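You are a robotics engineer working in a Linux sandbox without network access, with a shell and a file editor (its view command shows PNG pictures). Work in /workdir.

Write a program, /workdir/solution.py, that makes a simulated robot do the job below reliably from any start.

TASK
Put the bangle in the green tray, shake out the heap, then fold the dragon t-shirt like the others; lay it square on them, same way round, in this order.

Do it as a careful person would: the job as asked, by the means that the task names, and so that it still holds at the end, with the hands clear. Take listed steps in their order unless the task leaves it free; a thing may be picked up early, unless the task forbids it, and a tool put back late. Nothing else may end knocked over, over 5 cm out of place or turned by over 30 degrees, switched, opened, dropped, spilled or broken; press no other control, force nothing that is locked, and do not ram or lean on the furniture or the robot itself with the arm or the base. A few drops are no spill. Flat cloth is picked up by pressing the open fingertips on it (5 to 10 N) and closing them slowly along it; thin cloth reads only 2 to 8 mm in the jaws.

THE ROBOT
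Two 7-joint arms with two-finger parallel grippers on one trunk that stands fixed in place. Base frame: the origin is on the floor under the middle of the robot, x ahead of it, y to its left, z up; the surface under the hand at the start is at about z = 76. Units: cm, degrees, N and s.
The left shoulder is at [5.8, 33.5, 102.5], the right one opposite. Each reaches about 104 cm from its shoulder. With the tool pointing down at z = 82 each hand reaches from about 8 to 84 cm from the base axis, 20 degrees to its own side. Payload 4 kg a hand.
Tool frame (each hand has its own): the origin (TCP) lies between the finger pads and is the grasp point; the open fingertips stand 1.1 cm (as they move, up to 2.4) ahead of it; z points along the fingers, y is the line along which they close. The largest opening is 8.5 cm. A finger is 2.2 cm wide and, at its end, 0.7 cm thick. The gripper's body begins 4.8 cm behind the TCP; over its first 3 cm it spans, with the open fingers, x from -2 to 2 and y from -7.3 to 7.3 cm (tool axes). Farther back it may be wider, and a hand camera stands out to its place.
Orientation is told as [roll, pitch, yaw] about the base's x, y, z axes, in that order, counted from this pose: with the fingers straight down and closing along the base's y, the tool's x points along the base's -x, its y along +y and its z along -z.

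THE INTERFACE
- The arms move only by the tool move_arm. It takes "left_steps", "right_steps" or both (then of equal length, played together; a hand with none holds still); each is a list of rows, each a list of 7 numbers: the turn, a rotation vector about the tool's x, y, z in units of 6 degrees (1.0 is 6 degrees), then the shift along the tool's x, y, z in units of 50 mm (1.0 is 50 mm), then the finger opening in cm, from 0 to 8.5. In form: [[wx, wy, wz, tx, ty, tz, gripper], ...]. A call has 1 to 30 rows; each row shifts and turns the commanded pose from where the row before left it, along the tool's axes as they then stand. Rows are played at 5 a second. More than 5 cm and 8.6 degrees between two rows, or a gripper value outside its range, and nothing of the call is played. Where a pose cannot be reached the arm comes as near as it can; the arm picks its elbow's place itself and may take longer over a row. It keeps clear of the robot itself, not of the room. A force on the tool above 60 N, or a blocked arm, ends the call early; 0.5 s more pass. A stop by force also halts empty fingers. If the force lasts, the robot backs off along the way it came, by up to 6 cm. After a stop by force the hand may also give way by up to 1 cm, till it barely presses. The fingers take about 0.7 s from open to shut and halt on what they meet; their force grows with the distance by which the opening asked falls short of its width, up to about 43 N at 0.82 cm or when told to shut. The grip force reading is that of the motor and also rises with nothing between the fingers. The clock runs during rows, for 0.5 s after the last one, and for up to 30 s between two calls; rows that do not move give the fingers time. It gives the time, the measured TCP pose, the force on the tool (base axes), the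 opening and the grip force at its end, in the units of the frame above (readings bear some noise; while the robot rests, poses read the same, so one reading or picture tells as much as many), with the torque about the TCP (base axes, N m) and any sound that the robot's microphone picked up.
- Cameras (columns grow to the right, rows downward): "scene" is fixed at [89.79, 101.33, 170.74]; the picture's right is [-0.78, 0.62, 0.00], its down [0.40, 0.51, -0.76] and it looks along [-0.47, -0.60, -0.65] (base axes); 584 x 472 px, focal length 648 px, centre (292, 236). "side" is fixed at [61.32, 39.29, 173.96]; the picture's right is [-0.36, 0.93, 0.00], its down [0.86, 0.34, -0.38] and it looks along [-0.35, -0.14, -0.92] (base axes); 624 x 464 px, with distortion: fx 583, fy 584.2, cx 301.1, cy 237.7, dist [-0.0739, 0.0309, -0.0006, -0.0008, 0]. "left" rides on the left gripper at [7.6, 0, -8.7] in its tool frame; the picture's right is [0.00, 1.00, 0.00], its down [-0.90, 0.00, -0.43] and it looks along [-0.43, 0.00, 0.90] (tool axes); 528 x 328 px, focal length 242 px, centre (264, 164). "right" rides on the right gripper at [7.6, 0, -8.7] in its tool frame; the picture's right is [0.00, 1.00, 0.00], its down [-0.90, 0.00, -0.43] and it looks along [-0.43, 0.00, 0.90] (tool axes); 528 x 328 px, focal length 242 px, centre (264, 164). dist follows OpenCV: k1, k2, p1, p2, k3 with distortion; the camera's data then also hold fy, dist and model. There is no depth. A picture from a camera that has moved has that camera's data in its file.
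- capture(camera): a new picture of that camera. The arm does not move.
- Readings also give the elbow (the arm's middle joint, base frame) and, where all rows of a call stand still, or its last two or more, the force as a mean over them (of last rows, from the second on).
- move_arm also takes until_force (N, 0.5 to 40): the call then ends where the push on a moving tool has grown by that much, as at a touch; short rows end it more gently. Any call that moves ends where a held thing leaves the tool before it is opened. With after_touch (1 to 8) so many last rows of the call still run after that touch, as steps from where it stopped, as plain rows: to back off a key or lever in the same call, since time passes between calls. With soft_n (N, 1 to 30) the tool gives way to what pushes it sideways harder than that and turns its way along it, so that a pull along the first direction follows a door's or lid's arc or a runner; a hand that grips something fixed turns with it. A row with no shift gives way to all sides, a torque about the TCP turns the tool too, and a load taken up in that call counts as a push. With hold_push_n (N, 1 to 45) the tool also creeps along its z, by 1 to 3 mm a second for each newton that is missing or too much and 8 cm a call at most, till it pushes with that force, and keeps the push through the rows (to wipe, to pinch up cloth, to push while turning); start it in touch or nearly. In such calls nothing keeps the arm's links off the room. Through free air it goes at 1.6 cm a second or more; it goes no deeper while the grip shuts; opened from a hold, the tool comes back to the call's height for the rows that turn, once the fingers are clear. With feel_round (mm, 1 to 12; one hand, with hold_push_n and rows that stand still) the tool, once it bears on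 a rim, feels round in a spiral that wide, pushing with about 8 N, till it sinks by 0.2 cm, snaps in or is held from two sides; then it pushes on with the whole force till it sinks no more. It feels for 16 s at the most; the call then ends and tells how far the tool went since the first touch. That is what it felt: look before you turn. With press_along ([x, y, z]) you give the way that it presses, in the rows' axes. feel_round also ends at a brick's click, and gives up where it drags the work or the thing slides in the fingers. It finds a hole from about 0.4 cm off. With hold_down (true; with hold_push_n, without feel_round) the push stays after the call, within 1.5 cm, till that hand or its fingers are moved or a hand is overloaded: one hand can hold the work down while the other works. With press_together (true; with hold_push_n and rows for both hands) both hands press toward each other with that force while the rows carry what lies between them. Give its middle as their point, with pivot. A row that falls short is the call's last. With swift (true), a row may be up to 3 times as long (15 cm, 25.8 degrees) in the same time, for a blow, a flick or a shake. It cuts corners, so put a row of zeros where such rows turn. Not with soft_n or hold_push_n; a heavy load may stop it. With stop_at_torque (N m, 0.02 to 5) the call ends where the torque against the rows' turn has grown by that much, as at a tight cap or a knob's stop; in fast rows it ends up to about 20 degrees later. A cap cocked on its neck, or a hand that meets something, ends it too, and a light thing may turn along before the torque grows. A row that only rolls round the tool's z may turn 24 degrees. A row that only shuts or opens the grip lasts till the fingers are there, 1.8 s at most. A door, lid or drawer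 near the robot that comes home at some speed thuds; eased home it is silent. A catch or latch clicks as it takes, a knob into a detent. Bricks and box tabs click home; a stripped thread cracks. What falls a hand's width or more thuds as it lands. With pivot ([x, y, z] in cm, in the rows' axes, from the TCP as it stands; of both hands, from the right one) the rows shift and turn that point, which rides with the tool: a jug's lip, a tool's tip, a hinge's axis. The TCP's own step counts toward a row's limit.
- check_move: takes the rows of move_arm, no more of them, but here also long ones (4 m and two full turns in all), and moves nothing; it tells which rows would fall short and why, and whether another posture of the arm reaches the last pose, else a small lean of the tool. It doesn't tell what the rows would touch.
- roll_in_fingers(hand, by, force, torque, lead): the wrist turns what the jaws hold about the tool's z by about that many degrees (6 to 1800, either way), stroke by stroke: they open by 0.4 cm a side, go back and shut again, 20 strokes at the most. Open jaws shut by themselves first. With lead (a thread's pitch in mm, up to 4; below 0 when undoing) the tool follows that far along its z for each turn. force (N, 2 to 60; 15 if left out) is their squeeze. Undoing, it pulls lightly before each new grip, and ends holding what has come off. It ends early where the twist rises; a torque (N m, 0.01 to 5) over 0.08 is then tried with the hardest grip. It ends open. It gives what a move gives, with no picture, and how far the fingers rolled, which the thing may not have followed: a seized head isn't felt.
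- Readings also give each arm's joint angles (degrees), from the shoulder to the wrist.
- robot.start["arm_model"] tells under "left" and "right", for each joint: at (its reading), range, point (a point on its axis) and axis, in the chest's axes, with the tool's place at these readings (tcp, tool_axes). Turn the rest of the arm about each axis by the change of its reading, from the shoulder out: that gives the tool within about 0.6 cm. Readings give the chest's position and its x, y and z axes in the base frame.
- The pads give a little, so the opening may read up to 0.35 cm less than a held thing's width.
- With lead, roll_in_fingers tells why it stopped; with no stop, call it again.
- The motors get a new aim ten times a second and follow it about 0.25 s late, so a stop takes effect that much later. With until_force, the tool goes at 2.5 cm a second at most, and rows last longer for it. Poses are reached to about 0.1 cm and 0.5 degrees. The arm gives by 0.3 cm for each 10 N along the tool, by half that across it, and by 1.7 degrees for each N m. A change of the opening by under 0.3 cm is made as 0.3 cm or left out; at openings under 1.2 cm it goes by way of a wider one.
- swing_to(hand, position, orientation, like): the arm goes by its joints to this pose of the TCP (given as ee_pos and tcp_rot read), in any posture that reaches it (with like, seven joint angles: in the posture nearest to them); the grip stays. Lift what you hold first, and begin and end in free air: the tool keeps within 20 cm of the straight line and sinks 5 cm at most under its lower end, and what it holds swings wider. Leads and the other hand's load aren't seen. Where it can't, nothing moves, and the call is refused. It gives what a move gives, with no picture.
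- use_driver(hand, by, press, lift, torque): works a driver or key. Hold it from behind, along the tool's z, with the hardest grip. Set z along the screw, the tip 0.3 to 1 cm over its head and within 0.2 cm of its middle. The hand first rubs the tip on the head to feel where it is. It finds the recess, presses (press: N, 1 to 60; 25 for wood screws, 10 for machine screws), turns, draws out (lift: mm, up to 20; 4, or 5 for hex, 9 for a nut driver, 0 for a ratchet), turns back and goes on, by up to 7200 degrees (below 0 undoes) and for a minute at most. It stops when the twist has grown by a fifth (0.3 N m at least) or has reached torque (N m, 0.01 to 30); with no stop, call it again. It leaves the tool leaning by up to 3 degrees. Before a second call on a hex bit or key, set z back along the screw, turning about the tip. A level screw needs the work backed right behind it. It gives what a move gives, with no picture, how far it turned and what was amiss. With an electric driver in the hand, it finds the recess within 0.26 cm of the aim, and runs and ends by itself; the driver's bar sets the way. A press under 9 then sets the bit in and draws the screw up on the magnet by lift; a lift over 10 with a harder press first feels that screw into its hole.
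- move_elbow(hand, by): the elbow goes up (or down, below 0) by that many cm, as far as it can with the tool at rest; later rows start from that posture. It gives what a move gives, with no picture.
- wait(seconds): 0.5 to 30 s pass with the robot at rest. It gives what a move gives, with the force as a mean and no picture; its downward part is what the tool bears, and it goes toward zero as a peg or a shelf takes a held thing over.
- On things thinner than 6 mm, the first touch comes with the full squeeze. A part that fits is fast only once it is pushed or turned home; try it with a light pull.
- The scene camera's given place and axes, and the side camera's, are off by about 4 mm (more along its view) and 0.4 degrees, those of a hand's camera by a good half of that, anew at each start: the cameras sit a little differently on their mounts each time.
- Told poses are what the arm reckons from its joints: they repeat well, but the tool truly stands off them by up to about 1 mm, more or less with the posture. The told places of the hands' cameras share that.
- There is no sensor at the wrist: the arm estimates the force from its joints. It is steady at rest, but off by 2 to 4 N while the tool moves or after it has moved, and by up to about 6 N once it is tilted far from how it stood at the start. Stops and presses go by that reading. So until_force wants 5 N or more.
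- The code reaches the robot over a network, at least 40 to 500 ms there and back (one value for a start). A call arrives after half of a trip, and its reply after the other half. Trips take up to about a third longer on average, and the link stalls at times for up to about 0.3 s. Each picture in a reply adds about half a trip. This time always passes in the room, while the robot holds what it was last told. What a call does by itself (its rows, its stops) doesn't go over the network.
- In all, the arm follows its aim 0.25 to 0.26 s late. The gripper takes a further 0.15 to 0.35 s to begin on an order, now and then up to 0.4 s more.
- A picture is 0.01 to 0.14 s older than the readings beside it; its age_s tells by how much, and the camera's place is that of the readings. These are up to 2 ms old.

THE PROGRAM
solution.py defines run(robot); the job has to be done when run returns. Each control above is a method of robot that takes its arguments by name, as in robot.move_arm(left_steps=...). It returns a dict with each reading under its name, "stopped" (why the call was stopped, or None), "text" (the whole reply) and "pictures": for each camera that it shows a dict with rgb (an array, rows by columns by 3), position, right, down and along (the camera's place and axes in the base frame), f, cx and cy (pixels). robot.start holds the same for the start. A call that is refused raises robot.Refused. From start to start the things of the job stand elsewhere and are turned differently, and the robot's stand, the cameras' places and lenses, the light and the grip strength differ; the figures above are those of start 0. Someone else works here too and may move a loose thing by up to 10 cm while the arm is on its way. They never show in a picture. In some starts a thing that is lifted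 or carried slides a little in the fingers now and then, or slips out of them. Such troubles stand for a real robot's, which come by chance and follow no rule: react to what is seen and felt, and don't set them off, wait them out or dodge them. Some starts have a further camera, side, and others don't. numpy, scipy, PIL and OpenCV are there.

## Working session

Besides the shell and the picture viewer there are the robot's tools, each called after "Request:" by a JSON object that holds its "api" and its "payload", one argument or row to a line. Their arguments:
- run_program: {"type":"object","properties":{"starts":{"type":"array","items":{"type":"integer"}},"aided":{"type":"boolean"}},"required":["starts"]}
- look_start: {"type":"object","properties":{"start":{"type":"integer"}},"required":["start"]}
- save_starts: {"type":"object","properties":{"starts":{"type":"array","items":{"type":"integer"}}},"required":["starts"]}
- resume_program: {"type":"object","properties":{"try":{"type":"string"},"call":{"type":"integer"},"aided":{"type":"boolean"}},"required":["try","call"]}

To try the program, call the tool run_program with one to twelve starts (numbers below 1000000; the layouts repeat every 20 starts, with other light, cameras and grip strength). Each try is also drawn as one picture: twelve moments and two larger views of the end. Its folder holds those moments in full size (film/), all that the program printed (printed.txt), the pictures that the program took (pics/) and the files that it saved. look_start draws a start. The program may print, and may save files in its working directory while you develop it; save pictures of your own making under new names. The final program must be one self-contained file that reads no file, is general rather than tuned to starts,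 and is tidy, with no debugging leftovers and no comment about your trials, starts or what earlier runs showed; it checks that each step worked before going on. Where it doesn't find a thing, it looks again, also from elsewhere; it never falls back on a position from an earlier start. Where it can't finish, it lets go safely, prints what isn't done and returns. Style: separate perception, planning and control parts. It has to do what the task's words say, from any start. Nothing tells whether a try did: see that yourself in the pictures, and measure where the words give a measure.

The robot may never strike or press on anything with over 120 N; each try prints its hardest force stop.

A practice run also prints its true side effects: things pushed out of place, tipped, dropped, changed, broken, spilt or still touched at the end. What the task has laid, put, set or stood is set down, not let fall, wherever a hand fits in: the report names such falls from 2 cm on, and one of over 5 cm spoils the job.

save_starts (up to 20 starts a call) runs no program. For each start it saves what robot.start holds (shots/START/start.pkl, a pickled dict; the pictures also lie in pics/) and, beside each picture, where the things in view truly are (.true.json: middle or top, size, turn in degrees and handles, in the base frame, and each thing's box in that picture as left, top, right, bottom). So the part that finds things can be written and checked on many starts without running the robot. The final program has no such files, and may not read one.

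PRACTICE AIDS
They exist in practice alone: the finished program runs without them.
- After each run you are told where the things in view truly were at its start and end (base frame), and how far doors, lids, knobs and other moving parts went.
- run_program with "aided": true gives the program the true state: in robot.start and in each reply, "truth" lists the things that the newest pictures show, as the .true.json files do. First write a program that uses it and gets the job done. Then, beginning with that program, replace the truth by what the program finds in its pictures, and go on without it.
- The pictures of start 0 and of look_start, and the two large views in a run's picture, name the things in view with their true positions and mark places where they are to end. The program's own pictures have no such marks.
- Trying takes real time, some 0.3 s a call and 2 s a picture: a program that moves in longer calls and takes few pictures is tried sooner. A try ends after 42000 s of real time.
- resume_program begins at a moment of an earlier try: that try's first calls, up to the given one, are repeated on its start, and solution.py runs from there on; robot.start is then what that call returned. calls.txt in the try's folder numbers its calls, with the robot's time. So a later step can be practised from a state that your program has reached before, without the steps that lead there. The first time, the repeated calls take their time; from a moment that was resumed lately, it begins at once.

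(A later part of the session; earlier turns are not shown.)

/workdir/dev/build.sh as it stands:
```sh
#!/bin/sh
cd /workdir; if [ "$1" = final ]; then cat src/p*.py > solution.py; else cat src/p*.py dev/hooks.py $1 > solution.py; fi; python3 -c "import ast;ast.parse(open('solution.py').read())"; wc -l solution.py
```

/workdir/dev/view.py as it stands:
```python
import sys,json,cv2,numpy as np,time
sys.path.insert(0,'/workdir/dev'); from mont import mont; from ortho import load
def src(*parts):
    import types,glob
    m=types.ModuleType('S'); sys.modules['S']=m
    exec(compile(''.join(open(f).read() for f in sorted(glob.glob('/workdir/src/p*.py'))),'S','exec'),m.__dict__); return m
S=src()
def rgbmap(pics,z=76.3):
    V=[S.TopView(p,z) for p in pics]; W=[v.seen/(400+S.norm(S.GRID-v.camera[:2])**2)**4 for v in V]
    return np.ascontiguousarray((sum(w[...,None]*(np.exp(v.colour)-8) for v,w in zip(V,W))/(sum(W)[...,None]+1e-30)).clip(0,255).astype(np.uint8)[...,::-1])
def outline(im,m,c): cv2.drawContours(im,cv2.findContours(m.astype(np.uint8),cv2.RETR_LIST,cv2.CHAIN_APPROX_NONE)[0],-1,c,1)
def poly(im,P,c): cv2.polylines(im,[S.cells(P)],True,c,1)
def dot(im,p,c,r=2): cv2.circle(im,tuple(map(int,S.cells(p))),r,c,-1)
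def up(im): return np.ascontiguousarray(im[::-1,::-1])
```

```bash
cd /workdir && cat src/p2_planning.py src/p3_control.py
```

```text
# ------------------------------------------------------------------ planning

SHOULDER = {"left": np.array([5.8, 33.5, 102.5]), "right": np.array([5.8, -33.5, 102.5])}
UPPER_ARM, FOREARM, WRIST_TO_TIP, TCP_TO_TIP = 42.1, 31.4, 33.4, 2.4
ARM_CLEARANCE, LOWEST_WRIST = 17.0, TABLE + 16
FINGERS_DOWN = Rotation.from_matrix(np.diag([1.0, -1.0, -1.0]))
CAMERA_FROM_TIP, CAMERA_SLANT = np.array([7.6, 0, -11.1]), 25.5

HEM_HOLD, SHOULDER_HOLD, SLEEVE_HOLD = np.array([23, 2.0]), np.array([26, 56.5]), np.array([33.5, 51])
CORNER_INSET, FOLD_INSET, COLLAR_INSET = 2.8, 2.3, np.array([2.0, 3.8])
FOLD_TAKES, TAPER, FLARE = 0.0, 1.2, 0.2
STROKE = 5.0
COLLAR_UNROLLS, HEM_TRAILS, LET_GO = 2.0, 21.5, 2.4


@dataclass
class Pose:
    """Where the shut fingertips are, the bearing of the camera's side and where the fingers lean to.

    With no yaw the hand keeps the one it has; with no lean it leans no more than its reach needs."""
    point: np.ndarray
    yaw: float = None
    lean: np.ndarray = None

    def moved(self, by=(0, 0), up=0.0):
        return Pose(self.point + [*by, up], self.yaw, self.lean)


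def over(place, height, yaw=None):
    return Pose(np.array([*place, TABLE + height]), yaw)


def attitude(yaw, lean):
    lean = np.asarray(lean, float)
    tilt = Rotation.from_rotvec(np.stack([lean[..., 1], -lean[..., 0], 0 * lean[..., 0]], -1), degrees=True)
    return tilt * Rotation.from_rotvec(np.multiply.outer(yaw, [0, 0, 1]), degrees=True) * FINGERS_DOWN


def viewpoint(x, y, z, yaw=0):
    """The pose that has the hand's camera look straight down from a point."""
    lean = CAMERA_SLANT * unit(yaw)
    return Pose(np.array([x, y, z]) - attitude(yaw, lean).apply(CAMERA_FROM_TIP), yaw, lean)


def pile_lookout(place):
    """The right hand's viewpoint over a place, turned so that the wrist is neither too near its shoulder nor too far."""
    poses = [viewpoint(*(place - 6 * unit(yaw)), 134, yaw) for yaw in (90, -90)]
    return min(poses, key=lambda pose: abs(norm(place - 23 * unit(pose.yaw) - SHOULDER["right"][:2]) - 46))


def arm_joints(hand, points, leans):
    """Elbow and wrist, with the elbow up, and the way the fingers point."""
    tilt = np.radians(norm(leans))[..., None]
    fingers = np.concatenate([np.sinc(tilt / np.pi) * np.radians(leans), -np.cos(tilt)], -1)
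    wrist = points - WRIST_TO_TIP * fingers
    line = wrist - SHOULDER[hand]
    length = norm(line)[..., None]
    line = line / length
    up = np.insert(-0.4 * outward(hand, points), 2, 1, axis=-1)
    up = up - line * (line * up).sum(-1, keepdims=True)
    along = np.minimum((length ** 2 + UPPER_ARM ** 2 - FOREARM ** 2) / (2 * length), UPPER_ARM)
    elbow = SHOULDER[hand] + along * line + np.sqrt(UPPER_ARM ** 2 - along ** 2) * up / (norm(up)[..., None] + 1e-9)
    return elbow, wrist, fingers


def least_tilt(hand, points, toward, leans=np.zeros(2), avoid=None):
    """The least further tilt in a direction with which each point is reached, and whether it is.

    `avoid` are points of the other arm."""
    tilts = np.arange(121.0)
    points, leans = points[..., None, :], leans[..., None, :] + tilts[:, None] * toward[..., None, :]
    elbow, wrist, fingers = arm_joints(hand, points, leans)
    stretch = norm(wrist - SHOULDER[hand])
    fine = (stretch < 71.8) & (((wrist - elbow) * fingers).sum(-1) > FOREARM * np.cos(np.radians(105)))
    if avoid is not None:
        fine &= KDTree(avoid).query(arm_points(hand, points, leans))[0].min(-1) > ARM_CLEARANCE + 3
    return tilts[np.where(fine.any(-1), fine.argmax(-1), stretch.argmin(-1))], fine.any(-1)


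def within_reach(hand, points, leans):
    """The leans, with as much more outward tilt as the points need."""
    away = outward(hand, points)
    return leans + away * least_tilt(hand, points, away, leans)[0][..., None]


def arm_points(hand, points, leans):
    elbow, wrist, fingers = arm_joints(hand, points, leans)
    shoulder = SHOULDER[hand] - [1.5, 0, 0] + 0 * wrist
    chain = [shoulder - [0, 0, 25], shoulder, elbow, wrist, wrist + (WRIST_TO_TIP - 9) * fingers]
    return np.concatenate([np.linspace(a, b, 7, axis=-2) for a, b in zip(chain, chain[1:])], -2)


def outward(hand, points):
    away = (points - SHOULDER[hand])[..., :2]
    return away / norm(away)[..., None]


def eased(values, reach):
    """A smooth curve that lies nowhere under the values."""
    return ndimage.uniform_filter1d(ndimage.maximum_filter1d(values, 2 * reach + 1), 2 * reach + 1, mode="nearest")


def trace(hand, poses):
    """Points, yaws and leans in small steps through some poses."""
    knots = np.arange(len(poses))
    steps = np.linspace(0, knots[-1], 16 * knots[-1] + 1)

    def between(values):
        return np.stack([np.interp(steps, knots, column) for column in np.transpose(values)], -1)

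    points = between([pose.point for pose in poses])
    yaws = np.interp(steps, *zip(*[(k, pose.yaw) for k, pose in enumerate(poses) if pose.yaw is not None]))
    leans = within_reach(hand, points, np.zeros(2))
    leans += between([(0, 0) if pose.lean is None else pose.lean - lean for pose, lean in zip(poses, leans[::16])])
    return points, yaws, within_reach(hand, points, leans)


def keep_apart(traces):
    """Where the arms would meet, the hand nearer to the robot leans more, so that its arm passes below."""
    inner, outer = sorted(HANDS, key=lambda hand: traces[hand][0][:, 0].mean())
    points, _, leans = traces[inner]
    away, more = outward(inner, points), np.arange(0, 76, 3.0)
    ducked = points[:, None], leans[:, None] + more[:, None] * away[:, None]
    other = arm_points(outer, traces[outer][0], traces[outer][2])
    gaps = norm(arm_points(inner, *ducked)[:, :, :, None] - other[:, None, None]).min((2, 3))
    too_low = arm_joints(inner, *ducked)[1][..., 2] < LOWEST_WRIST
    needed = more[np.where(too_low, 0, np.minimum(gaps, ARM_CLEARANCE)).argmax(1)]
    ramp = np.minimum(1, np.arange(len(points)) / 6)
    leans += away * (needed + (eased(needed, 3) - needed) * ramp[::-1])[:, None] * ramp[:, None]


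def sag(rotations, opening):
    """Outer points of the gripper, from the place of the shut fingertips, in base axes."""
    short = 5.7 - np.sqrt(5.7 ** 2 - (opening / 2 - 0.63) ** 2)
    boxes = [(1.1, opening / 2 + 0.6, -short), (2, 6.4 + 0.1 * opening, -7.2), (4.6, 4.6, -14)]
    points = [(a * x, b * y, z) for x, y, z in boxes for a in (1, -1) for b in (1, -1)] + [(10, 4, -10), (10, -4, -10)]
    return np.array(points) @ np.swapaxes(rotations.as_matrix(), -1, -2)


def grip_pose(hand, place, yaw, turn=0.0, height=0.0, avoid=None):
    """A pose with both fingertips on a place, as near to a yaw as the reach allows; None if it is too far.

    `turn` is how far the hand is to turn afterwards."""
    point = np.array([*place, TABLE + height])
    radial = bearing(outward(hand, point))
    yaws = radial + wrap(yaw - radial, 5) + np.arange(-110, 111, 5.0)
    tilts, fine = least_tilt(hand, point + [[[0, 0, 0]], [[0, 0, 7]]], unit(yaws).T, avoid=avoid)
    tilts, fine = tilts.max(0), fine.all(0)
    cost = tilts + 0.8 * np.abs(wrap(yaws - yaw, 180)) + 0.01 * np.abs(yaws + turn / 2 - radial) + 999 * ~fine \
        + 3 * np.maximum(np.abs(yaws + turn - radial) - 125, 0)
    best = cost.argmin()
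    return Pose(point, yaws[best], tilts[best] * unit(yaws[best])) if fine[best] and tilts[best] < 66 else None


def grip_pair(places, yaws, turns=(0, 0), height=0.0):
    """Grips for both hands, the nearer one leaning so that its arm passes below the other; or None."""
    grips, avoid = {}, None
    for hand, place, yaw, turn in sorted(zip(HANDS, places, yaws, turns), key=lambda hold: -hold[1][0]):
        grips[hand] = grip_pose(hand, place, yaw, turn, height, avoid)
        if grips[hand] is None:
            return None
        avoid = arm_points(hand, grips[hand].point, grips[hand].lean)
    return grips


def bangle_grip(bangle, tray):
    """A place on the bangle's wall that is clear of the tray's rim, and the yaw that straddles the wall there."""
    def merit(side):
        from_rim = abs(cv2.pointPolygonTest(tray.astype(np.float32), tuple(bangle + BANGLE_RADIUS * unit(side)), True))
        return min(from_rim, 5) - 0.01 * abs(wrap(side - 90, 180))

    side = max(range(0, 360, 10), key=merit)
    return bangle + BANGLE_RADIUS * unit(side), wrap(side - 90, 180)


def hanging_room(frame, lefts, wanted):
    """How far back in a frame the hands can be held up without coming over their shoulders."""
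    def cramped(ahead):
        return any(norm(frame.place((left, ahead)) - SHOULDER[hand][:2]) < 25 for hand, left in zip(HANDS, lefts))

    return next((ahead + 1 for ahead in range(0, wanted, -1) if cramped(ahead)), wanted)


class Room:
    """Finds places on the table that are free and within reach."""

    def __init__(self, table, pile, tray):
        known = grown(filled(pile.corners(), tray), 0.5)
        taken = table.taken & ~grown(known, 4) | known
        free = table.top & ~taken & ~grown(opened(taken & (GRID[..., 0] > table.edge + 52), 5), 5)
        self.clearance = depth(free) - depth(~free)
        self.bare = depth(table.top & ~taken)
        self.hindrance = np.maximum(blur(grown(taken, 3), 2), 0.2 * ~table.top)[::3, ::3].astype(np.float32)
        self.floor = TABLE + (PILE_TOP - TABLE) * taken

    def admits(self, grip):
        """Whether there is such a grip, with both open fingers on the free table."""
        return grip is not None and lookup(self.bare, grip.point[:2] + np.outer((-2.3, 0, 2.3), unit(grip.yaw + 90))).min() > 1.3

    def overlap(self, polygon):
        """For each origin, the area of a polygon round it that would lie on things or off the table."""
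        kernel = cv2.fillPoly(np.zeros((181, 181), np.float32), [np.round(polygon[:, ::-1] + 90).astype(np.int32)], 1)
        return cv2.filter2D(self.hindrance, -1, kernel, borderType=cv2.BORDER_REPLICATE).ravel()

    def best_frame(self, headings, body, spots, pinched, reached, extra=lambda places, heading: 0, strictness=0.06):
        """The origin and heading that suit a polygon and some points best, all given as (left, ahead).

        `spots` have a margin to keep and a weight, `pinched` points a hand, `reached` ones a hand and a height."""
        origins, best = GRID[::3, ::3].reshape(-1, 2), (np.inf,)
        for heading in headings:
            frame = Shirt(origins, heading)
            cost = extra(origins, heading) + strictness * self.overlap(Shirt(np.zeros(2), heading).place(body))
            for point, margin, weight in spots:
                room = lookup(self.clearance, frame.place(point))
                cost = cost + weight * (np.maximum(margin - room, 0) + 0.05 * np.maximum(margin + 3 - room, 0))
            for point, hand in pinched:
                far = norm(frame.place(point) - SHOULDER[hand][:2])
                cost = cost + 0.15 * np.maximum(far - 68, 0) + 3 * np.maximum(far - 92, 0)
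            for point, hand, height in reached:
                places = frame.place(point)
                far = np.hypot(norm(places - SHOULDER[hand][:2]), TABLE + height - SHOULDER[hand][2])
                cost = cost + 0.05 * np.maximum(far - 85, 0) + 20 * np.maximum(far - 103, 0) + np.maximum(24 - places[:, 0], 0)
            best = min(best, (cost.min(), heading, tuple(origins[cost.argmin()])))
        return Shirt(np.array(best[2]), best[1])

    def for_line(self):
        """Where the left hand ends when it draws the shirt out into a line, and the way it goes."""
        body = [(7, 4), (18, -30), (18, -66), (6, -82), (-6, -82), (-18, -66), (-18, -30), (-7, 4)]
        return self.best_frame(range(40, 111, 5), body, [((0, 0), 8, 3), ((0, -78), 6, 2)],
                               [((0, 0), "left"), ((0, -50), "left"), ((0, -70), "right")], [((0, -78), "left", 82)])

    def for_spread(self, span):
        """Where the middle of the held edge ends when the shirt is laid out by two far corners, and the way it goes."""
        body = [(span / 2, 2), (32, -20), (15, -46), (-15, -46), (-32, -20), (-span / 2, 2)]
        spots = [((side * left, ahead), margin, weight) for side in (1, -1)
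                 for left, ahead, margin, weight in ((span / 2, 0, 8, 4), (12, -44, 3, 2))]
        return self.best_frame(range(-30, 31, 5), body, spots, [((span / 2, 0), "left"), ((-span / 2, 0), "right")],
                               [((span / 2, -52), "left", 52), ((-span / 2, -52), "right", 52)])

    def for_shirt(self, width):
        """Where the shirt is to lie for its folds."""
        near, collar = np.array([-1, 1]), np.array([width / 2, SHIRT_LENGTH]) - COLLAR_INSET
        holds = [(HEM_HOLD, "left"), (SHOULDER_HOLD, "right")]
        spots = [(HEM_HOLD * near, 5, 3), (SLEEVE_HOLD * near, 4, 0.4), (SHOULDER_HOLD * near, 5, 3),
                 (collar, 5, 3), (collar * near, 5, 3), (SHOULDER_HOLD, 6, 4), (HEM_HOLD, 5, 3)]
        spots += [((u, 0), 3, 0.7) for u in (-32, -24, -16, -8)]
        pinched = holds + [(collar * near, "left"), (collar, "right")]
        reached = [(hold - [65, 0], hand, 64) for hold, hand in holds]
        return self.best_frame(range(-125, -69, 2), OUTLINE, spots, pinched, reached, strictness=0.15)

    def for_packet(self, strip, pile):
        """Where the long strip is best folded across, on its way to the pile."""
        half = pile.width / 2 - CORNER_INSET
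        corners = [((half, 2), "left"), ((half, pile.length), "left"), ((-half, pile.length), "right"), ((-half, 2), "right")]

        def detour(origins, heading):
            aside = [np.abs((origins + 14 * unit(heading) - stack.middle) @ unit(stack.heading + 90)) for stack in (strip, pile)]
            return 0.004 * aside[0] ** 2 + 0.002 * aside[1] ** 2 + 0.05 * norm(origins - pile.middle) \
                + 0.003 * (wrap(heading - strip.heading - 180) ** 2 + wrap(heading - pile.heading) ** 2)

        frame = self.best_frame(range(60, 111, 2), [point for point, _ in corners], [(point, 7, 2) for point, _ in corners],
                                corners, [], detour)
        return Stack(frame.place((0, pile.length / 2)), frame.heading, pile.length, strip.width)


def free_hold(shirt, sight, point):
    """Where a point of the shirt can be pinched without another part of it, or None."""
    beyond = shirt.beyond(point)
    place = shirt.place(mirrored(point, unit(shirt.flap), shirt.crease) if beyond > 0 else point)
    other = shirt.parts()[0 if beyond > 0 else 1].astype(np.float32)
    overlaps = len(other) > 2 and cv2.pointPolygonTest(other, tuple(place), True) > -1.5
    hold = sight.inside(place)
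    return None if overlaps and abs(beyond) > 5 or norm(hold - place) > 8 else hold


def side_holds(shirt, sight, room):
    """Grips on the hem corner and the shoulder of one side, and how far the left hand is to untwist its corner; or None.

    The side by which the shirt comes to lie face down is preferred."""
    wearers_left = -1 if shirt.face_up else 1
    twist = 45 if area(sight.ink) > 0.8 * np.pi * PRINT_RADIUS ** 2 or lies_open(shirt) else 150 if sight.ink.any() else 120
    for side in (wearers_left, -wearers_left):
        places = [free_hold(shirt, sight, point * [side, 1]) for point in (HEM_HOLD, SHOULDER_HOLD)]
        if any(place is None for place in places):
            continue
        heading = bearing(places[1] - places[0])
        turn = wrap(-100 - heading)
        grips = grip_pair(places, (heading, heading), (turn + twist, turn))
        if grips and all(map(room.admits, grips.values())) and abs(wrap(heading + 90)) < 85 and norm(places[1] - places[0]) > 25:
            return grips, twist
    return None


def lies_open(shirt):
    """Whether no more than a sleeve or an edge is turned over."""
    return shirt.beyond([(u, v) for u in (-19, 19) for v in (3, 60)]).max() < 0


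def loose_ends(shirt, sight, attempt):
    """Places by which to hang the shirt up anew: its free hem corners, by turns, then its free sleeves."""
    side = (-1) ** (attempt // 2)
    places = [free_hold(shirt, sight, point * [u, 1]) for point in (HEM_HOLD, SLEEVE_HOLD) for u in (side, -side)]
    return [place for place in places if place is not None]


def side_fold(shirt, sight, room, side, crease):
    """Grips and routes that turn one side of the shirt in, over a line from hem to collar; or None."""
    heading = bearing(crease[1] - crease[0])
    inward = unit(heading - 90 * side)
    choices = {"left": np.linspace(HEM_HOLD, HEM_HOLD + [0, 15], 6),
               "right": np.linspace(SHOULDER_HOLD if side > 0 else SLEEVE_HOLD, (21, 60), 11)}
    grips, routes = {}, {}
    for hand in HANDS:
        places = (sight.inside(shirt.place(point * [side, 1])) for point in choices[hand])
        grips[hand] = next(filter(room.admits, (grip_pose(hand, place, heading) for place in places)), None)
        if grips[hand] is None:
            return None
        radius = (crease[0] - grips[hand].point[:2]) @ inward - FOLD_TAKES
        routes[hand] = [grips[hand].moved(inward * radius * (1 - np.cos(angle)), LET_GO + 0.5 * radius * np.sin(angle))
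                        for angle in np.radians((30, 60, 90, 120, 150, 180))]
    return grips, routes


def far_crease(shirt, sight, width):
    """Where the first crease belongs: half a width from the neck, and a little nearer to the middle at the hem."""
    neck = find_neck(sight.cloth, shirt.hem, shirt.heading)
    return np.array([shirt.place((width / 2 - TAPER, 0)), neck + (width / 2 + FLARE) * unit(shirt.heading + 90)])


def ready_to_fold(shirt, sight, room, width, attempt):
    """Whether the shirt lies open, face down and within reach; less is asked after many attempts."""
    return shirt.misfit < 0.065 + 0.002 * attempt and not shirt.face_up and lies_open(shirt) and abs(wrap(shirt.heading + 100)) < 35 \
        and side_fold(shirt, sight, room, 1, far_crease(shirt, sight, width)) is not None


def near_crease(first, sight, width):
    """Where the second crease belongs, by how far the first one came to lie off its line; None if that is too far."""
    away = bearing(first[1] - first[0]) + 90
    ends, bulge = straight_edge(sight.cloth, first.mean(0), away, 27)
    errors = (ends[::-1] - first) @ unit(away)
    if bulge > 3 or abs(errors[0]) > 5 or abs(errors[1]) > 3.5:
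        return None
    widths = width + np.array([-2 * TAPER, 2 * FLARE]) + np.clip(errors[1], -0.5, 0.5)
    return first + np.outer(errors - widths, unit(away))


def nearest_to_fold(pile):
    """How near to the pile's folded end the left hand gets."""
    for along in np.arange(FOLD_INSET, 9, 0.5):
        point = np.array([*pile.place(along, pile.width / 2 - CORNER_INSET), PILE_TOP + 1])
        if least_tilt("left", point, outward("left", point))[1]:
            break
    return along


def flaws(packet, sight, pile):
    """By how many cm a folded shirt is off: in its width, in its edges, and in the place of its print."""
    sides = [skyline(opened(sight.cloth, 1), packet.middle, packet.heading + turn)[1] for turn in (90, 180, 270)]
    ink = packet.locate(GRID[sight.ink]) if area(sight.ink) > 100 else np.zeros((1, 2))
    low, high = np.percentile(ink, (0.3, 99.7), axis=0)
    return {"width": packet.width - pile.width, "edges": max(side.max() - np.median(side) for side in sides),
            "length": high[0] + SHIRT_LENGTH - PRINT_PLACE[1] - PRINT_RADIUS - pile.length, "middle": (low[1] + high[1]) / 2}


# ------------------------------------------------------------------- control

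READING_ZERO = Rotation.from_matrix(np.diag([-1.0, 1.0, -1.0]))
WIDE_OPEN, EMPTY_GAP = 8.5, 0.08
BRAKING = 35.0


class Mishap(Exception):
    """A move or a grip failed in a way that a new try may mend."""


class Arms:
    """Moves the hands by poses of their fingertips."""

    def __init__(self, robot):
        self.robot, self.reading, self.floor = robot, robot.start, None
        self.opening = {hand: min(self.gap(hand), WIDE_OPEN) for hand in HANDS}

    def gap(self, hand):
        return self.reading[f"{hand}_finger_gap"]

    def push(self, hand):
        return self.reading[f"{hand}_force"][2]

    def holds(self, hand):
        return self.opening[hand] == 0 and self.gap(hand) > EMPTY_GAP

    def rotation(self, hand):
        return Rotation.from_euler("xyz", self.reading[f"{hand}_tcp_rot"], degrees=True) * READING_ZERO

    def pose(self, hand):
        fingers = self.rotation(hand).apply([0, 0, 1])
        lean = np.degrees(np.arccos(np.clip(-fingers[2], -1, 1))) * unit(bearing(fingers))
        yaw = bearing((FINGERS_DOWN * attitude(0, lean).inv() * self.rotation(hand)).apply([1, 0, 0]))
        point = self.reading[f"{hand}_ee_pos"] + TCP_TO_TIP * fingers
        radial = bearing(outward(hand, point))
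        return Pose(point, radial + wrap(yaw - radial), lean)

    def picture(self, hand):
        return self.robot.capture(camera=hand)["pictures"][hand]

    def swing(self, hand, pose):
        """Goes to a pose by the joints, into the posture with the elbow up."""
        rotation = attitude(pose.yaw, within_reach(hand, pose.point, pose.lean))
        radial, sign = float(bearing(outward(hand, pose.point))), 1 if hand == "right" else -1
        self.reading = self.robot.swing_to(
            hand=hand, position=(pose.point - rotation.apply([0, 0, TCP_TO_TIP])).tolist(),
            orientation=(rotation * READING_ZERO).as_euler("xyz", degrees=True).tolist(),
            like=[sign * radial, 15, 0, 40, 0, 100, sign * (pose.yaw - radial)])

    def elbow_aside(self, hand):
        """By how many degrees an elbow has wandered to the side."""
        return abs(self.reading[f"{hand}_joint angles"][2])

    def raise_elbow(self, hand):
        with suppress(self.robot.Refused):
            self.reading = self.robot.move_elbow(hand=hand, by=15)

    def play(self, steps, **options):
        """Plays (fingertip point, rotation, opening) steps, one a row, going on after rows that fall a little short."""
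        stride, first = 2.97 if options.get("swift") else 0.99, 0
        count = len(next(iter(steps.values())))
        while first < count:
            rows = {f"{hand}_steps": self.rows(hand, path[first:first + 30], stride) for hand, path in steps.items()}
            self.reading = self.robot.move_arm(**rows, **options)
            short = re.search(r"as far as the arm can: rows? (\d+)", self.reading["text"])
            first = min(count, first + (max(1, int(short[1])) if short else 30))
            self.opening.update({hand: path[first - 1][2] for hand, path in steps.items()})
            if self.reading["stopped"]:
                if "until_force" in options:
                    return
                raise Mishap(self.reading["stopped"])
            if any(norm(self.pose(hand).point - path[first - 1][0]) > 4 for hand, path in steps.items()):
                raise Mishap("a hand fell short")

    def rows(self, hand, path, stride):
        point, rotation, rows = np.array(self.reading[f"{hand}_ee_pos"]), self.rotation(hand), []
        for tip, aim, opening in path:
            turn = (rotation.inv() * aim).as_rotvec(degrees=True)
            shift = rotation.inv().apply(tip - aim.apply([0, 0, TCP_TO_TIP]) - point)
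            turn, shift = turn / max(1, norm(turn) / (8.6 * stride)), shift / max(1, norm(shift) / (5 * stride))
            rows.append([*(turn / 6).tolist(), *(shift / 5).tolist(), float(opening)])
            point, rotation = point + rotation.apply(shift), rotation * Rotation.from_rotvec(turn, degrees=True)
        return rows

    def above_floor(self, points, rotations, opening):
        if self.floor is None:
            return points
        gripper = points[..., None, :] + sag(rotations, opening)
        lacking = (lookup(self.floor, gripper) + 0.5 - gripper[..., 2]).max(-1)
        return points + np.multiply.outer(np.maximum(lacking, 0), [0, 0, 1])

    def move(self, routes, opening=None, speed=23.0, **options):
        """Takes hands through equally many poses each, at so many cm a second, and brakes gently."""
        legs = len(next(iter(routes.values())))
        traces = {hand: trace(hand, [self.pose(hand), *routes.get(hand, [self.pose(hand)] * legs)]) for hand in HANDS}
        keep_apart(traces)
        paths, time = {}, 1e-6
        for hand in routes:
            points, yaws, leans = traces[hand]
            rotations = attitude(yaws, leans)
            points = self.above_floor(points, rotations, self.opening[hand] if opening is None else opening)
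            turns = np.degrees((rotations[:-1].inv() * rotations[1:]).magnitude())
            time = np.maximum(time, np.maximum(norm(np.diff(points, axis=0)) / speed, turns / max(40, 1.7 * speed)))
            paths[hand] = points, rotations
        time = np.r_[0, np.cumsum(time)]
        ramp = speed / BRAKING
        lasts = time[-1] + ramp / 2 if time[-1] > ramp / 2 else np.sqrt(2 * ramp * time[-1])
        to_go = np.linspace(lasts, 0, int(np.ceil(5 * lasts)) + 1)[1:]
        beats = time[-1] - np.where(to_go > ramp, to_go - ramp / 2, to_go ** 2 / (2 * ramp))
        self.play({hand: [(np.array([np.interp(beat, time, column) for column in points.T]), rotation,
                           self.opening[hand] if opening is None else opening)
                          for beat, rotation in zip(beats, Slerp(time, rotations)(beats))]
                   for hand, (points, rotations) in paths.items()}, **({"swift": True} if speed > 24 else {}), **options)

    def set_fingers(self, hands, opening):
        self.play({hand: [(self.pose(hand).point, self.rotation(hand), opening)] for hand in hands})

    def touching(self, hand, point, opening, lift):
        """The step that has the lowest corner of the fingers that far over a point."""
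        rotation = self.rotation(hand)
        return point + [0, 0, lift - sag(rotation, opening)[:4, 2].min()], rotation, opening

    def pinch(self, grips, opening=4.5, thickness=0.1):
        """Presses the open fingertips on the cloth and shuts them along it."""
        self.move({hand: [grip.moved(up=14), grip.moved(up=7)] for hand, grip in grips.items()}, opening, speed=40)
        for _ in range(2):
            free = {hand: self.push(hand) for hand in grips}
            self.play({hand: [self.touching(hand, grip.point, opening, thickness + lift) for lift in (4, 1.5, 0.4, -0.2)]
                       for hand, grip in grips.items()})
            lifts = {hand: thickness - 0.2 + np.clip(0.03 * (self.push(hand) - free[hand] - 8), -0.3, 1.5) for hand in grips}
            self.play({hand: [self.touching(hand, grip.point, share * opening, lifts[hand]) for share in (1, 0.75, 0.5, 0.27, 0)]
                       for hand, grip in grips.items()})
            grips = {hand: grip for hand, grip in grips.items() if not self.holds(hand)}
            if not grips:
                return
            opening, thickness = opening + 2, thickness - 0.2
            self.move({hand: [grip.moved(up=4)] for hand, grip in grips.items()})
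            self.set_fingers(grips, opening)
        raise Mishap("the fingers came up empty")

    def check_hold(self, hands):
        if not all(self.holds(hand) for hand in hands):
            raise Mishap("the cloth slipped out")

    def stretch(self, most):
        """Moves the hands apart till the cloth between them pulls, or to a greatest span; gives the span."""
        between = self.pose("left").point - self.pose("right").point
        apart = unit(bearing(between)) * max(most - norm(between), 1) / 2
        self.move({"left": [self.pose("left").moved(apart)], "right": [self.pose("right").moved(-apart)]}, speed=2.5, until_force=5.5)
        self.check_hold(HANDS)
        return norm(self.pose("left").point - self.pose("right").point)

    def shake(self, hands, heading, angle):
        """Flicks the hands from their wrists, three times."""
        steps = {}
        for hand in hands:
            tip, rotation = self.pose(hand).point, self.rotation(hand)
            flicked = Rotation.from_rotvec([*(angle * unit(heading - 90)), 0], degrees=True) * rotation
            out = tip + flicked.apply([0, 0, WRIST_TO_TIP]) - rotation.apply([0, 0, WRIST_TO_TIP])
            steps[hand] = 3 * (2 * [(out, flicked, 0)] + 2 * [(tip, rotation, 0)])
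        self.play(steps, swift=True)
        self.check_hold(hands)

    def release(self, hands, stroke=np.zeros(2), opening=3.5):
        """Opens the fingers, strokes the pinched edge down with them if asked, and lifts them off."""
        shares = ((0, 0), (0.25, 0), (0.5, 0), (0.75, 0), (1, 0.3), (1, 2.5), (1, 6)) if stroke.any() else ((0, 0), (0, 2.5), (0, 6))
        steps = {}
        for hand in hands:
            pose = self.pose(hand)
            tips = pose.point + [[*(share * stroke), up] for share, up in shares]
            rotations = attitude(np.full(len(tips), pose.yaw), within_reach(hand, tips, pose.lean))
            steps[hand] = [(tip, rotation, opening) for tip, rotation in zip(self.above_floor(tips, rotations, opening), rotations)]
        self.play(steps)
```

```bash
cd /workdir && cat src/p4_job.py dev/hooks.py
```

```text
# ------------------------------------------------------------------- the job

LOOKOUT = {"left": viewpoint(60, 36, 148), "right": viewpoint(56, -7, 145)}
RIGHT_ASIDE = over((60, -46), 34, 0)


class Job:
    def __init__(self, robot):
        self.arms = Arms(robot)
        self.tray = self.table = self.room = self.pile = None

    def look_from(self, pose):
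        """A picture of the right hand's camera, taken with the left arm at its lookout."""
        poses = {"left": LOOKOUT["left"], "right": pose}
        with suppress(Mishap):
            self.uncross()
            self.arms.move({hand: [poses[hand]] for hand in HANDS}, WIDE_OPEN, speed=50)
        for hand in HANDS:
            if norm(self.arms.pose(hand).point - poses[hand].point) > 2:
                self.arms.swing(hand, poses[hand])
            elif poses[hand] is LOOKOUT[hand] and self.arms.elbow_aside(hand) > 28:
                with suppress(self.arms.robot.Refused):
                    self.arms.swing(hand, poses[hand])
            if self.arms.elbow_aside(hand) > 45:
                self.arms.raise_elbow(hand)
        return self.arms.picture("right")

    def uncross(self):
        left, right = (self.arms.pose(hand).point for hand in HANDS)
        if left[1] - right[1] < 20:
            self.arms.move({"left": [over((max(left[0], 40), max(left[1] + 15, 15)), 22)],
                            "right": [over((max(right[0], 58), min(right[1], -5)), 30)]}, speed=50)

    def look(self):
        right = self.look_from(LOOKOUT["right"])
        return [self.arms.picture("left"), right]

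    def see_shirt(self):
        return self.table.shirt(self.look())

    def search(self, finder, name, near=None):
        """Looks for a small thing from close by, if its place is roughly known, then from farther off."""
        views = [] if near is None else [Pose(np.array([*near, TABLE + height]), 0) for height in (12, 32)]
        for pose in views + [viewpoint(x, y, 140) for x, y in ((32, 42), (50, 30), (26, 60))]:
            self.arms.move({"left": [pose]}, WIDE_OPEN, speed=40)
            found = finder(self.arms.picture("left"))
            if found is not None:
                return found
        raise GiveUp(f"the {name} is not to be seen")

    def put_bangle_away(self):
        for hand in ("right", "left"):
            self.arms.swing(hand, LOOKOUT[hand])
        tray = self.search(find_tray, "tray")
        bangle = self.search(find_bangle, "bangle")
        for _ in range(7):
            bangle = self.search(find_bangle, "bangle", bangle)
            if norm(bangle - tray.mean(0)) < 2.3:
                self.tray = tray
                return
            try:
                self.carry_bangle(bangle, tray)
            except Mishap:
                self.arms.release(["left"], opening=2)
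            self.arms.move({"left": [self.arms.pose("left").moved(up=8)]})
            tray = self.search(find_tray, "tray")
            bangle = self.search(find_bangle, "bangle")
        raise GiveUp("the bangle would not go into the tray")

    def carry_bangle(self, bangle, tray):
        """Takes the bangle by its wall and sets it down in the middle of the tray."""
        arms = self.arms
        wall, yaw = bangle_grip(bangle, tray)
        arms.move({"left": [over(wall, 5, yaw)]}, 3.6, speed=40)
        arms.move({"left": [over(wall, 0.4)]}, until_force=8)
        if arms.pose("left").point[2] > TABLE + 1.2:
            raise Mishap("the fingers met something")
        arms.set_fingers(["left"], 0)
        arms.move({"left": [over(wall, 4.2)]}, speed=10)
        for _ in range(6):
            picture, tip = arms.picture("left"), arms.pose("left").point
            bangle, tray = find_held_bangle(picture, tip), follow_tray(picture, tray)
            if bangle is None or not arms.holds("left"):
                break
            if norm(tray.mean(0) - bangle) < 1:
                arms.move({"left": [over(tip[:2] + tray.mean(0) - bangle, 1.0)]}, until_force=6)
                if arms.pose("left").point[2] < TABLE + 2.2:
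                    arms.release(["left"], opening=1.8)
                    return
                arms.move({"left": [over(tip[:2], 4.2)]})
            else:
                arms.move({"left": [over(tip[:2] + tray.mean(0) - bangle, 4.2)]}, speed=15)
        arms.move({"left": [over(wall, 4.2)]})
        arms.move({"left": [over(wall, 0.4)]}, until_force=6)
        raise Mishap("the bangle could not be set down in the tray")

    def survey(self):
        self.table = Table(self.look())
        self.measure_pile(np.array([self.table.edge + 18, -40]))
        self.table.taken |= grown(filled(self.pile.corners(), self.tray), 1)
        self.room = Room(self.table, self.pile, self.tray)
        self.arms.floor = self.room.floor

    def measure_pile(self, near):
        """Finds the pile and looks at it from straight above; gives that pose and its picture."""
        elsewhere = [near + step for step in ((12, 0), (0, 20), (0, -15))]
        for _ in range(6):
            pose = pile_lookout(near)
            picture = self.look_from(pose)
            self.pile = find_pile(picture, near)
            if self.pile and np.all(np.abs(self.pile.middle - near) < (2, 12)):
                return pose, picture
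            if not self.pile and not elsewhere:
                break
            near = self.pile.middle if self.pile else elsewhere.pop(0)
        raise GiveUp("the pile is not to be seen")

    def take_heap(self, sight):
        """Takes the top of the heap with the left hand, going deeper till the fingers catch cloth."""
        top = sight.inside(GRID[filled(hull(sight.cloth))].mean(0))
        yaw = bearing(top - SHOULDER["left"][:2])
        for height in (8, 4) if area(sight.cloth) < 1300 else ():
            self.arms.move({"left": [over(top, 18, yaw), over(top, height)], "right": [RIGHT_ASIDE] * 2}, WIDE_OPEN, speed=40)
            self.arms.set_fingers(["left"], 0)
            if self.arms.holds("left"):
                return
        if not any(self.take_end(sight, place) for place in sight.tips() + [top]):
            raise GiveUp("the shirt gives no hold")

    def take_end(self, sight, place):
        """Pinches a place at the cloth's rim with the left hand, if that can be done there."""
        grip = grip_pose("left", place, bearing(GRID[sight.cloth & (norm(GRID - place) < 10)].mean(0) - place))
        if not self.room.admits(grip):
            return False
        self.arms.move({"left": [grip.moved(up=14)], "right": [RIGHT_ASIDE]}, 5, speed=45)
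        self.arms.pinch({"left": grip}, 5)
        return True

    def draw_out(self):
        """Lifts what the left hand holds, shakes it and lays it in a line; gives the way the hand went."""
        line, start = self.room.for_line(), self.arms.pose("left").point[:2]
        top, end = line.place((0, -78)), line.place((0, 0))
        self.arms.move({"left": [over(start, 20), over(top, 82, -40)]}, speed=35)
        self.arms.shake(["left"], bearing(top - SHOULDER["left"][:2]), -16)
        self.arms.move({"left": [over(line.place((0, -35)), 35), over(end, 1, -40)]}, speed=30)
        self.arms.release(["left"], opening=5)
        return line.heading

    def hang_up(self, grips, frame, middle, height, span, twist=0):
        """Pinches two places, hangs the shirt between the hands across a frame and shakes it; gives the span."""
        self.arms.pinch(grips)
        between = (grips["left"].point - grips["right"].point)[:2]
        turn, half = wrap(frame.heading + 90 - bearing(between)), min(span, norm(between)) / 2 - 4
        routes = {}
        for hand, side, more in zip(HANDS, (1, -1), (twist, 0)):
            start, end = grips[hand].point[:2], frame.place(np.add(middle, (side * half, 0)))
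            routes[hand] = [over(start + 0.15 * (end - start), 14), over(end, height, min(grips[hand].yaw + turn + more, 150))]
        self.arms.move(routes, speed=32)
        span = self.arms.stretch(span) - 1.5
        self.arms.move({hand: [over(frame.place(np.add(middle, (side * span / 2, 0))), height)] for hand, side in zip(HANDS, (1, -1))})
        self.arms.shake(HANDS, frame.heading, 12)
        return span

    def spread(self, sight, heading):
        """Lays the shirt out by the two ends of its line; gives the way the hands went."""
        ends = sight.end(heading), sight.end(heading + 180)
        grips = grip_pair(ends, (heading, heading))
        if not grips or not all(map(self.room.admits, grips.values())) or norm(ends[0] - ends[1]) < 40:
            raise Mishap("the ends cannot be taken")
        frame = self.room.for_spread(77)
        back = hanging_room(frame, (36, -36), -52)
        span = self.hang_up(grips, frame, (0, back), 56, 78)
        self.arms.move({hand: [over(frame.place((side * span / 2, ahead)), height) for ahead, height in ((back + 2, 48), (-10, 7), (0, 1))]
                        for hand, side in zip(HANDS, (1, -1))})
        self.arms.release(HANDS, opening=5)
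        return frame.heading

    def lay_by_side(self, grips, twist):
        """Hangs the shirt up by one side and draws it out flat, away from the robot."""
        shirt = self.room.for_shirt(self.pile.width)
        frame = Shirt(shirt.place((0, 58)), shirt.heading + 90)
        back = hanging_room(frame, (55, 0), -40)
        span = self.hang_up(grips, frame, (27, back), 65, 58.5, twist)
        routes = {hand: [] for hand in HANDS}
        for left, right, height in ((-36, -31, 58), (-30, -16, 42), (6, 12, 13), (20, 25, 1)):
            left, right = max(left, back + 2), max(right, back + 2)
            routes["left"].append(over(frame.place((np.sqrt(span ** 2 - (right - left) ** 2), left)), height))
            routes["right"].append(over(frame.place((0, right)), height))
        self.arms.move(routes)
        self.arms.release(HANDS)
        return frame.heading

    def put_down(self):
        """Lays whatever the hands still hold on the free table and lets go."""
        holding = [hand for hand in HANDS if self.arms.holds(hand)]
        with suppress(Mishap):
            if self.room and any(self.arms.pose(hand).point[2] > TABLE + 9 for hand in holding):
                frame = self.room.for_spread(60)
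                places = {hand: frame.place((side * 15, -15)) for hand, side in zip(HANDS, (1, -1))}
                self.arms.move({hand: [over(places[hand], self.arms.pose(hand).point[2] - TABLE), over(places[hand], 3)]
                                if hand in holding else [over(SHOULDER[hand][:2] + [40, 0], 40)] * 2 for hand in HANDS})
        with suppress(Mishap):
            self.arms.release(HANDS)

    def open_out(self, heading):
        """Shakes and lays the shirt till it lies open and face down; `heading` is the way it was last drawn, if it was."""
        in_line = False
        for attempt in range(20):
            sight = self.see_shirt()
            shirt = ShirtFit(sight).best() if not in_line and area(sight.cloth) > 1500 else None
            known = shirt is not None and shirt.misfit < 0.16
            if known and ready_to_fold(shirt, sight, self.room, self.pile.width, attempt):
                return shirt, sight
            side = known and side_holds(shirt, sight, self.room)
            ends = loose_ends(shirt, sight, attempt) if known else []
            ends += [] if heading is None else [sight.end(heading + 180)] + sight.tips()
            try:
                if side:
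                    heading = self.lay_by_side(*side)
                elif in_line:
                    heading, in_line = self.spread(sight, heading), False
                elif any(self.take_end(sight, place) for place in ends):
                    heading, in_line = self.draw_out(), True
                else:
                    self.take_heap(sight)
                    heading = self.draw_out()
            except Mishap:
                self.put_down()
                heading, in_line = None, False
        raise GiveUp("the shirt would not lie flat")

    def take(self, grips, thickness):
        """Pinches the shirt for a fold; a failed try is repeated once, from fresh postures."""
        try:
            self.arms.pinch(grips, thickness=thickness)
        except Mishap:
            self.put_down()
            self.look()
            self.arms.pinch(grips, thickness=thickness)

    def fold_side(self, shirt, sight, side, crease):
        plan = crease is not None and side_fold(shirt, sight, self.room, side, crease)
        if not plan:
            raise Mishap("a side cannot be folded as it lies")
        grips, routes = plan
        self.take(grips, 0.1)
        self.arms.move(routes, speed=18)
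        self.arms.check_hold(HANDS)
        self.arms.release(HANDS)
        return self.see_shirt()

    def fold_sides(self, shirt, sight):
        """Turns both sides in; gives the long strip."""
        first = far_crease(shirt, sight, self.pile.width)
        sight = self.fold_side(shirt, sight, 1, first)
        sight = self.fold_side(shirt, sight, -1, near_crease(first, sight, self.pile.width))
        strip = sight.box(shirt.heading)
        if abs(strip.width - self.pile.width) > 6:
            raise Mishap("the strip is not neat")
        return strip, sight

    def corner_grips(self, stack, sight, alongs, inset, yaws):
        """Grips on the two corners at one end of a stack, with the left hand nearer to the robot."""
        near = np.sign(unit(stack.heading)[1]) * (stack.width / 2 - inset)
        grips = grip_pair([sight.inside(stack.place(along, side * near), 1.5) for along, side in zip(alongs, (1, -1))], yaws)
        if not grips:
            raise Mishap("a corner is out of reach")
        return grips

    def carry(self, grips, ends, heading, way, speed):
        """Takes two held corners by stations, each a shift from their ends along a heading and a height."""
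        turn = wrap(bearing(ends[0] - ends[1]) - bearing(grips["left"].point - grips["right"].point))
        self.arms.move({hand: [grips[hand].moved(up=4)] + [over(end + shift * unit(heading), height, grips[hand].yaw + turn)
                                                           for shift, height in way] for hand, end in zip(HANDS, ends)}, speed=speed)
        self.arms.check_hold(HANDS)

    def fold_across(self, strip, sight):
        """Lifts the strip by its shoulders, trails its hem into place and lays the upper part back over it."""
        packet = self.room.for_packet(strip, self.pile)
        grips = self.corner_grips(strip, sight, 2 * [strip.length - COLLAR_INSET[1]], COLLAR_INSET[0], 2 * [strip.heading + 90])
        self.take(grips, 0.3)
        top, hem = packet.length - COLLAR_INSET[1] - COLLAR_UNROLLS, SHIRT_LENGTH - packet.length - 2.7
        half = norm(grips["left"].point - grips["right"].point) / 2
        way = [(hem, 36), (hem, 57), (hem - HEM_TRAILS, 50), (-3, top + 3), (0.5 * top, 0.65 * top), (top, 5), (top, 1.8)]
        self.carry(grips, [packet.place(0, side * half) for side in (1, -1)], packet.heading, way, 20)
        self.arms.release(HANDS, STROKE * unit(packet.heading))

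    def lay_on_pile(self, packet, sight):
        """Draws the packet onto the pile by its folded end."""
        grips = self.corner_grips(packet, sight, (nearest_to_fold(self.pile), FOLD_INSET), CORNER_INSET,
                                  (packet.heading, packet.heading + 90))
        self.take(grips, 0.6)
        short = np.clip(-flaws(packet, sight, self.pile)["length"] / 2, -1, 2)
        ends = [self.pile.place(*packet.locate(grips[hand].point) + (short, 0)) for hand in HANDS]
        way = np.array([(self.pile.length, 9), (8, 6.5), (0, 5), (0, LET_GO)]) + (0, PILE_TOP - TABLE)
        self.carry(grips, ends, self.pile.heading, way, 14)
        self.arms.release(HANDS)

    def stack_up(self):
        """Checks the packet, lays it on the pile and gives it as it lies there."""
        lookout, picture = self.measure_pile(self.pile.middle)
        sight = self.see_shirt()
        backdrop = Backdrop(TopView(picture, PILE_TOP + 1.3), self.table.edge, grown(sight.cloth, 5))
        self.lay_on_pile(sight.box(90), sight)
        sight = find_on_pile(backdrop, self.look_from(lookout))
        return sight.box(self.pile.heading), sight

    def take_off_pile(self, packet, sight):
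        """Takes the packet back by its collar; gives the way it is drawn out."""
        place = sight.inside(packet.place(packet.length - 3, 8), 2)
        grip = grip_pose("left", place, packet.heading, height=PILE_TOP - TABLE)
        self.arms.move({"right": [RIGHT_ASIDE]}, speed=45)
        self.arms.pinch({"left": grip}, thickness=0.3)
        return self.draw_out()

    def fold_shirt(self):
        self.survey()
        heading = None
        for _ in range(4):
            try:
                self.fold_across(*self.fold_sides(*self.open_out(heading)))
                packet, sight = self.stack_up()
                flaws(packet, sight, self.pile)
                heading = self.take_off_pile(packet, sight)
            except Mishap:
                self.put_down()
                heading = None
        raise GiveUp("the folds would not come out neatly")


def run(robot):
    job = Job(robot)
    steps = [("the bangle is not in the tray", job.put_bangle_away), ("the t-shirt is not folded on the pile", job.fold_shirt)]
    for done, (_, step) in enumerate(steps):
        try:
            step()
        except (GiveUp, Mishap, robot.Refused) as reason:
            job.put_down()
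            print(f"Not done ({reason}):", "; ".join(text for text, _ in steps[done:]))
            return


# ======== DEV HOOKS (not part of the final program)
import json as _json, time as _time, sys as _sys, traceback as _tb
CAP = 100 * 60
class _Cut(BaseException): pass
def _L(*a):
    with open('log.txt', 'a') as f: print(*a, file=f)
def _tag():
    f = _sys._getframe(2); names = []
    while f:
        if type(f.f_locals.get('self')).__name__ in ('Job', 'Arms') and f.f_code.co_name not in ('play', 'picture', 'move', 'fold_shirt', 'look', 'look_from', '<genexpr>', 'see_shirt', 'see_stack', '<listcomp>'): names.append(f.f_code.co_name)
        f = f.f_back
    return '.'.join(names[::-1])
class _Robot:
    def __init__(s, r): s.r = r; s.start = r.start; s.Refused = r.Refused; s.t0 = _time.time(); s.n = 0; s.meta = {}; s.t = 0; s.t1 = None; s.last = {}
    def note(s, r, tag, n=''):
        s.n += 1; s.last = r; dt = r['time_s'] - s.t; s.t = r['time_s']
        _L(f"{s.n} [{_time.time()-s.t0:.0f}] t={s.t:.1f} +{dt:.1f} {tag} {n}", *[f"{h[0]}{np.round(r[h+'_ee_pos'],1).tolist()} F{np.round(r[h+'_force']).astype(int).tolist()} g{r[h+'_finger_gap']} q{np.round(r[h+'_joint angles']).astype(int).tolist()}".replace(', ', ',') for h in HANDS], r['stopped'] or '', *[l for l in r['text'].split('\n') if not l.startswith(('left_', 'right_', 'time_s', 'chest')) and 'allow a turn' not in l])
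        return r
    def move_arm(s, **k):
        tag = _tag()
        if tag == 'take_off_pile' and _time.time() - s.t0 > CAP - 600: raise _Cut()
        r = s.note(s.r.move_arm(**k), tag, len(k.get('left_steps') or k.get('right_steps')))
        if tag.endswith(EXTRA):
            for cam in ('scene', 'left', 'right'): s.save(cam, 'x.' + tag)
        return r
    def swing_to(s, **k): return s.note(s.r.swing_to(**k), _tag())
    def move_elbow(s, **k): return s.note(s.r.move_elbow(**k), _tag())
    def wait(s, **k): return s.note(s.r.wait(**k), _tag())
    def __getattr__(s, n): return getattr(s.r, n)
    def save(s, cam, tag):
        r = s.r.capture(camera=cam); s.n += 1
        _L(f"{s.n} cap {cam} {tag}", *[(t['own_corners'], t['lies_open']) for t in r.get('truth', []) if 'dragon' in t['name'] and cam == 'right'])
        p = dict(r['pictures'][cam]); cv2.imwrite(f'c{s.n:03d}_{cam}_{tag}.png', p.pop('rgb')[..., ::-1])
        s.meta[s.n] = dict(cam=cam, tag=tag, pic=p, truth=r.get('truth'), t=s.t)
        _json.dump(s.meta, open('meta.json', 'w'), default=lambda a: a.tolist()); return r
    def capture(s, camera):
        tag = _tag(); r = s.save(camera, tag)
        if tag == 'open_out' and camera == 'left' and _time.time() - s.t0 > CAP: raise _Cut()
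        return r
EXTRA = ('lay_by_side.hang_up.shake', 'carry', 'fold_side', 'fold_side.release', 'fold_across.release', 'lay_on_pile.release')
def _logged(owner, name):
    f = getattr(owner, name) if owner else globals()[name]
    def g(*a, **k):
        r = f(*a, **k)
        with np.printoptions(precision=1, suppress=True, legacy='1.25'): _L('  >', name, ' '.join(str({k: round(float(v), 1) for k, v in r.items()} if name == 'flaws' else r).split())[:400])
        return r
    setattr(owner, name, g) if owner else globals().__setitem__(name, g)
for _o, _n in ((ShirtFit, 'best'), (Room, 'best_frame'), (None, 'side_holds'), (None, 'box_round'), (None, 'flaws'), (None, 'far_crease'), (None, 'near_crease'), (None, 'find_pile'), (None, 'find_bangle'), (None, 'follow_tray')): _logged(_o, _n)
Mishap.__init__ = lambda s, *a: (_L('  ! Mishap', *a), Exception.__init__(s, *a))[1]
_run = run
def run(robot):
    global STROKE
    STROKE = (5.0, 5.0, 0.0)[round(robot.start['left_ee_pos'][1] * 100) % 3]; _L('  # stroke', STROKE)
    try: _run(_Robot(robot))
    except _Cut: print('cut')
    except Exception: _L(_tb.format_exc()); print(_tb.format_exc()[-300:])
```

```bash
cd /workdir && dev/build.sh && (time python3 dev/mock.py) 2>&1 | tail -40
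```

```text
1421 solution.py
0 t=248  head -103 tilts [45, 36]
1 t=249  head -105 tilts [46, 32]; LEAN take_off_pile
2 t=248  head -103 tilts [50, 38]
3 t=247  head -111 tilts [49, 24]
4 t=247  head -107 tilts [49, 33]
5 t=248  head -103 tilts [44, 36]
6 t=248  head -103 tilts [44, 31]; LEAN take_off_pile
7 t=249  head -89 tilts [36, 44]
8 t=247  head -93 tilts [44, 47]
9 t=248  head -103 tilts [44, 32]
10 t=248  head -101 tilts [45, 34]; LEAN take_off_pile
11 t=247  head -113 tilts [45, 16]; LEAN take_off_pile
12 t=249  head -87 tilts [36, 49]
13 t=249  head -87 tilts [31, 45]
14 t=249  head -91 tilts [39, 43]
15 t=247  head -113 tilts [47, 22]
16 t=248  head -103 tilts [44, 31]; LEAN take_off_pile
17 t=249  head -85 tilts [32, 45]
18 t=250  head -85 tilts [32, 45]
19 t=248  head -101 tilts [44, 38]


real	1m39.937s
user	2m56.692s
sys	0m4.916s
```

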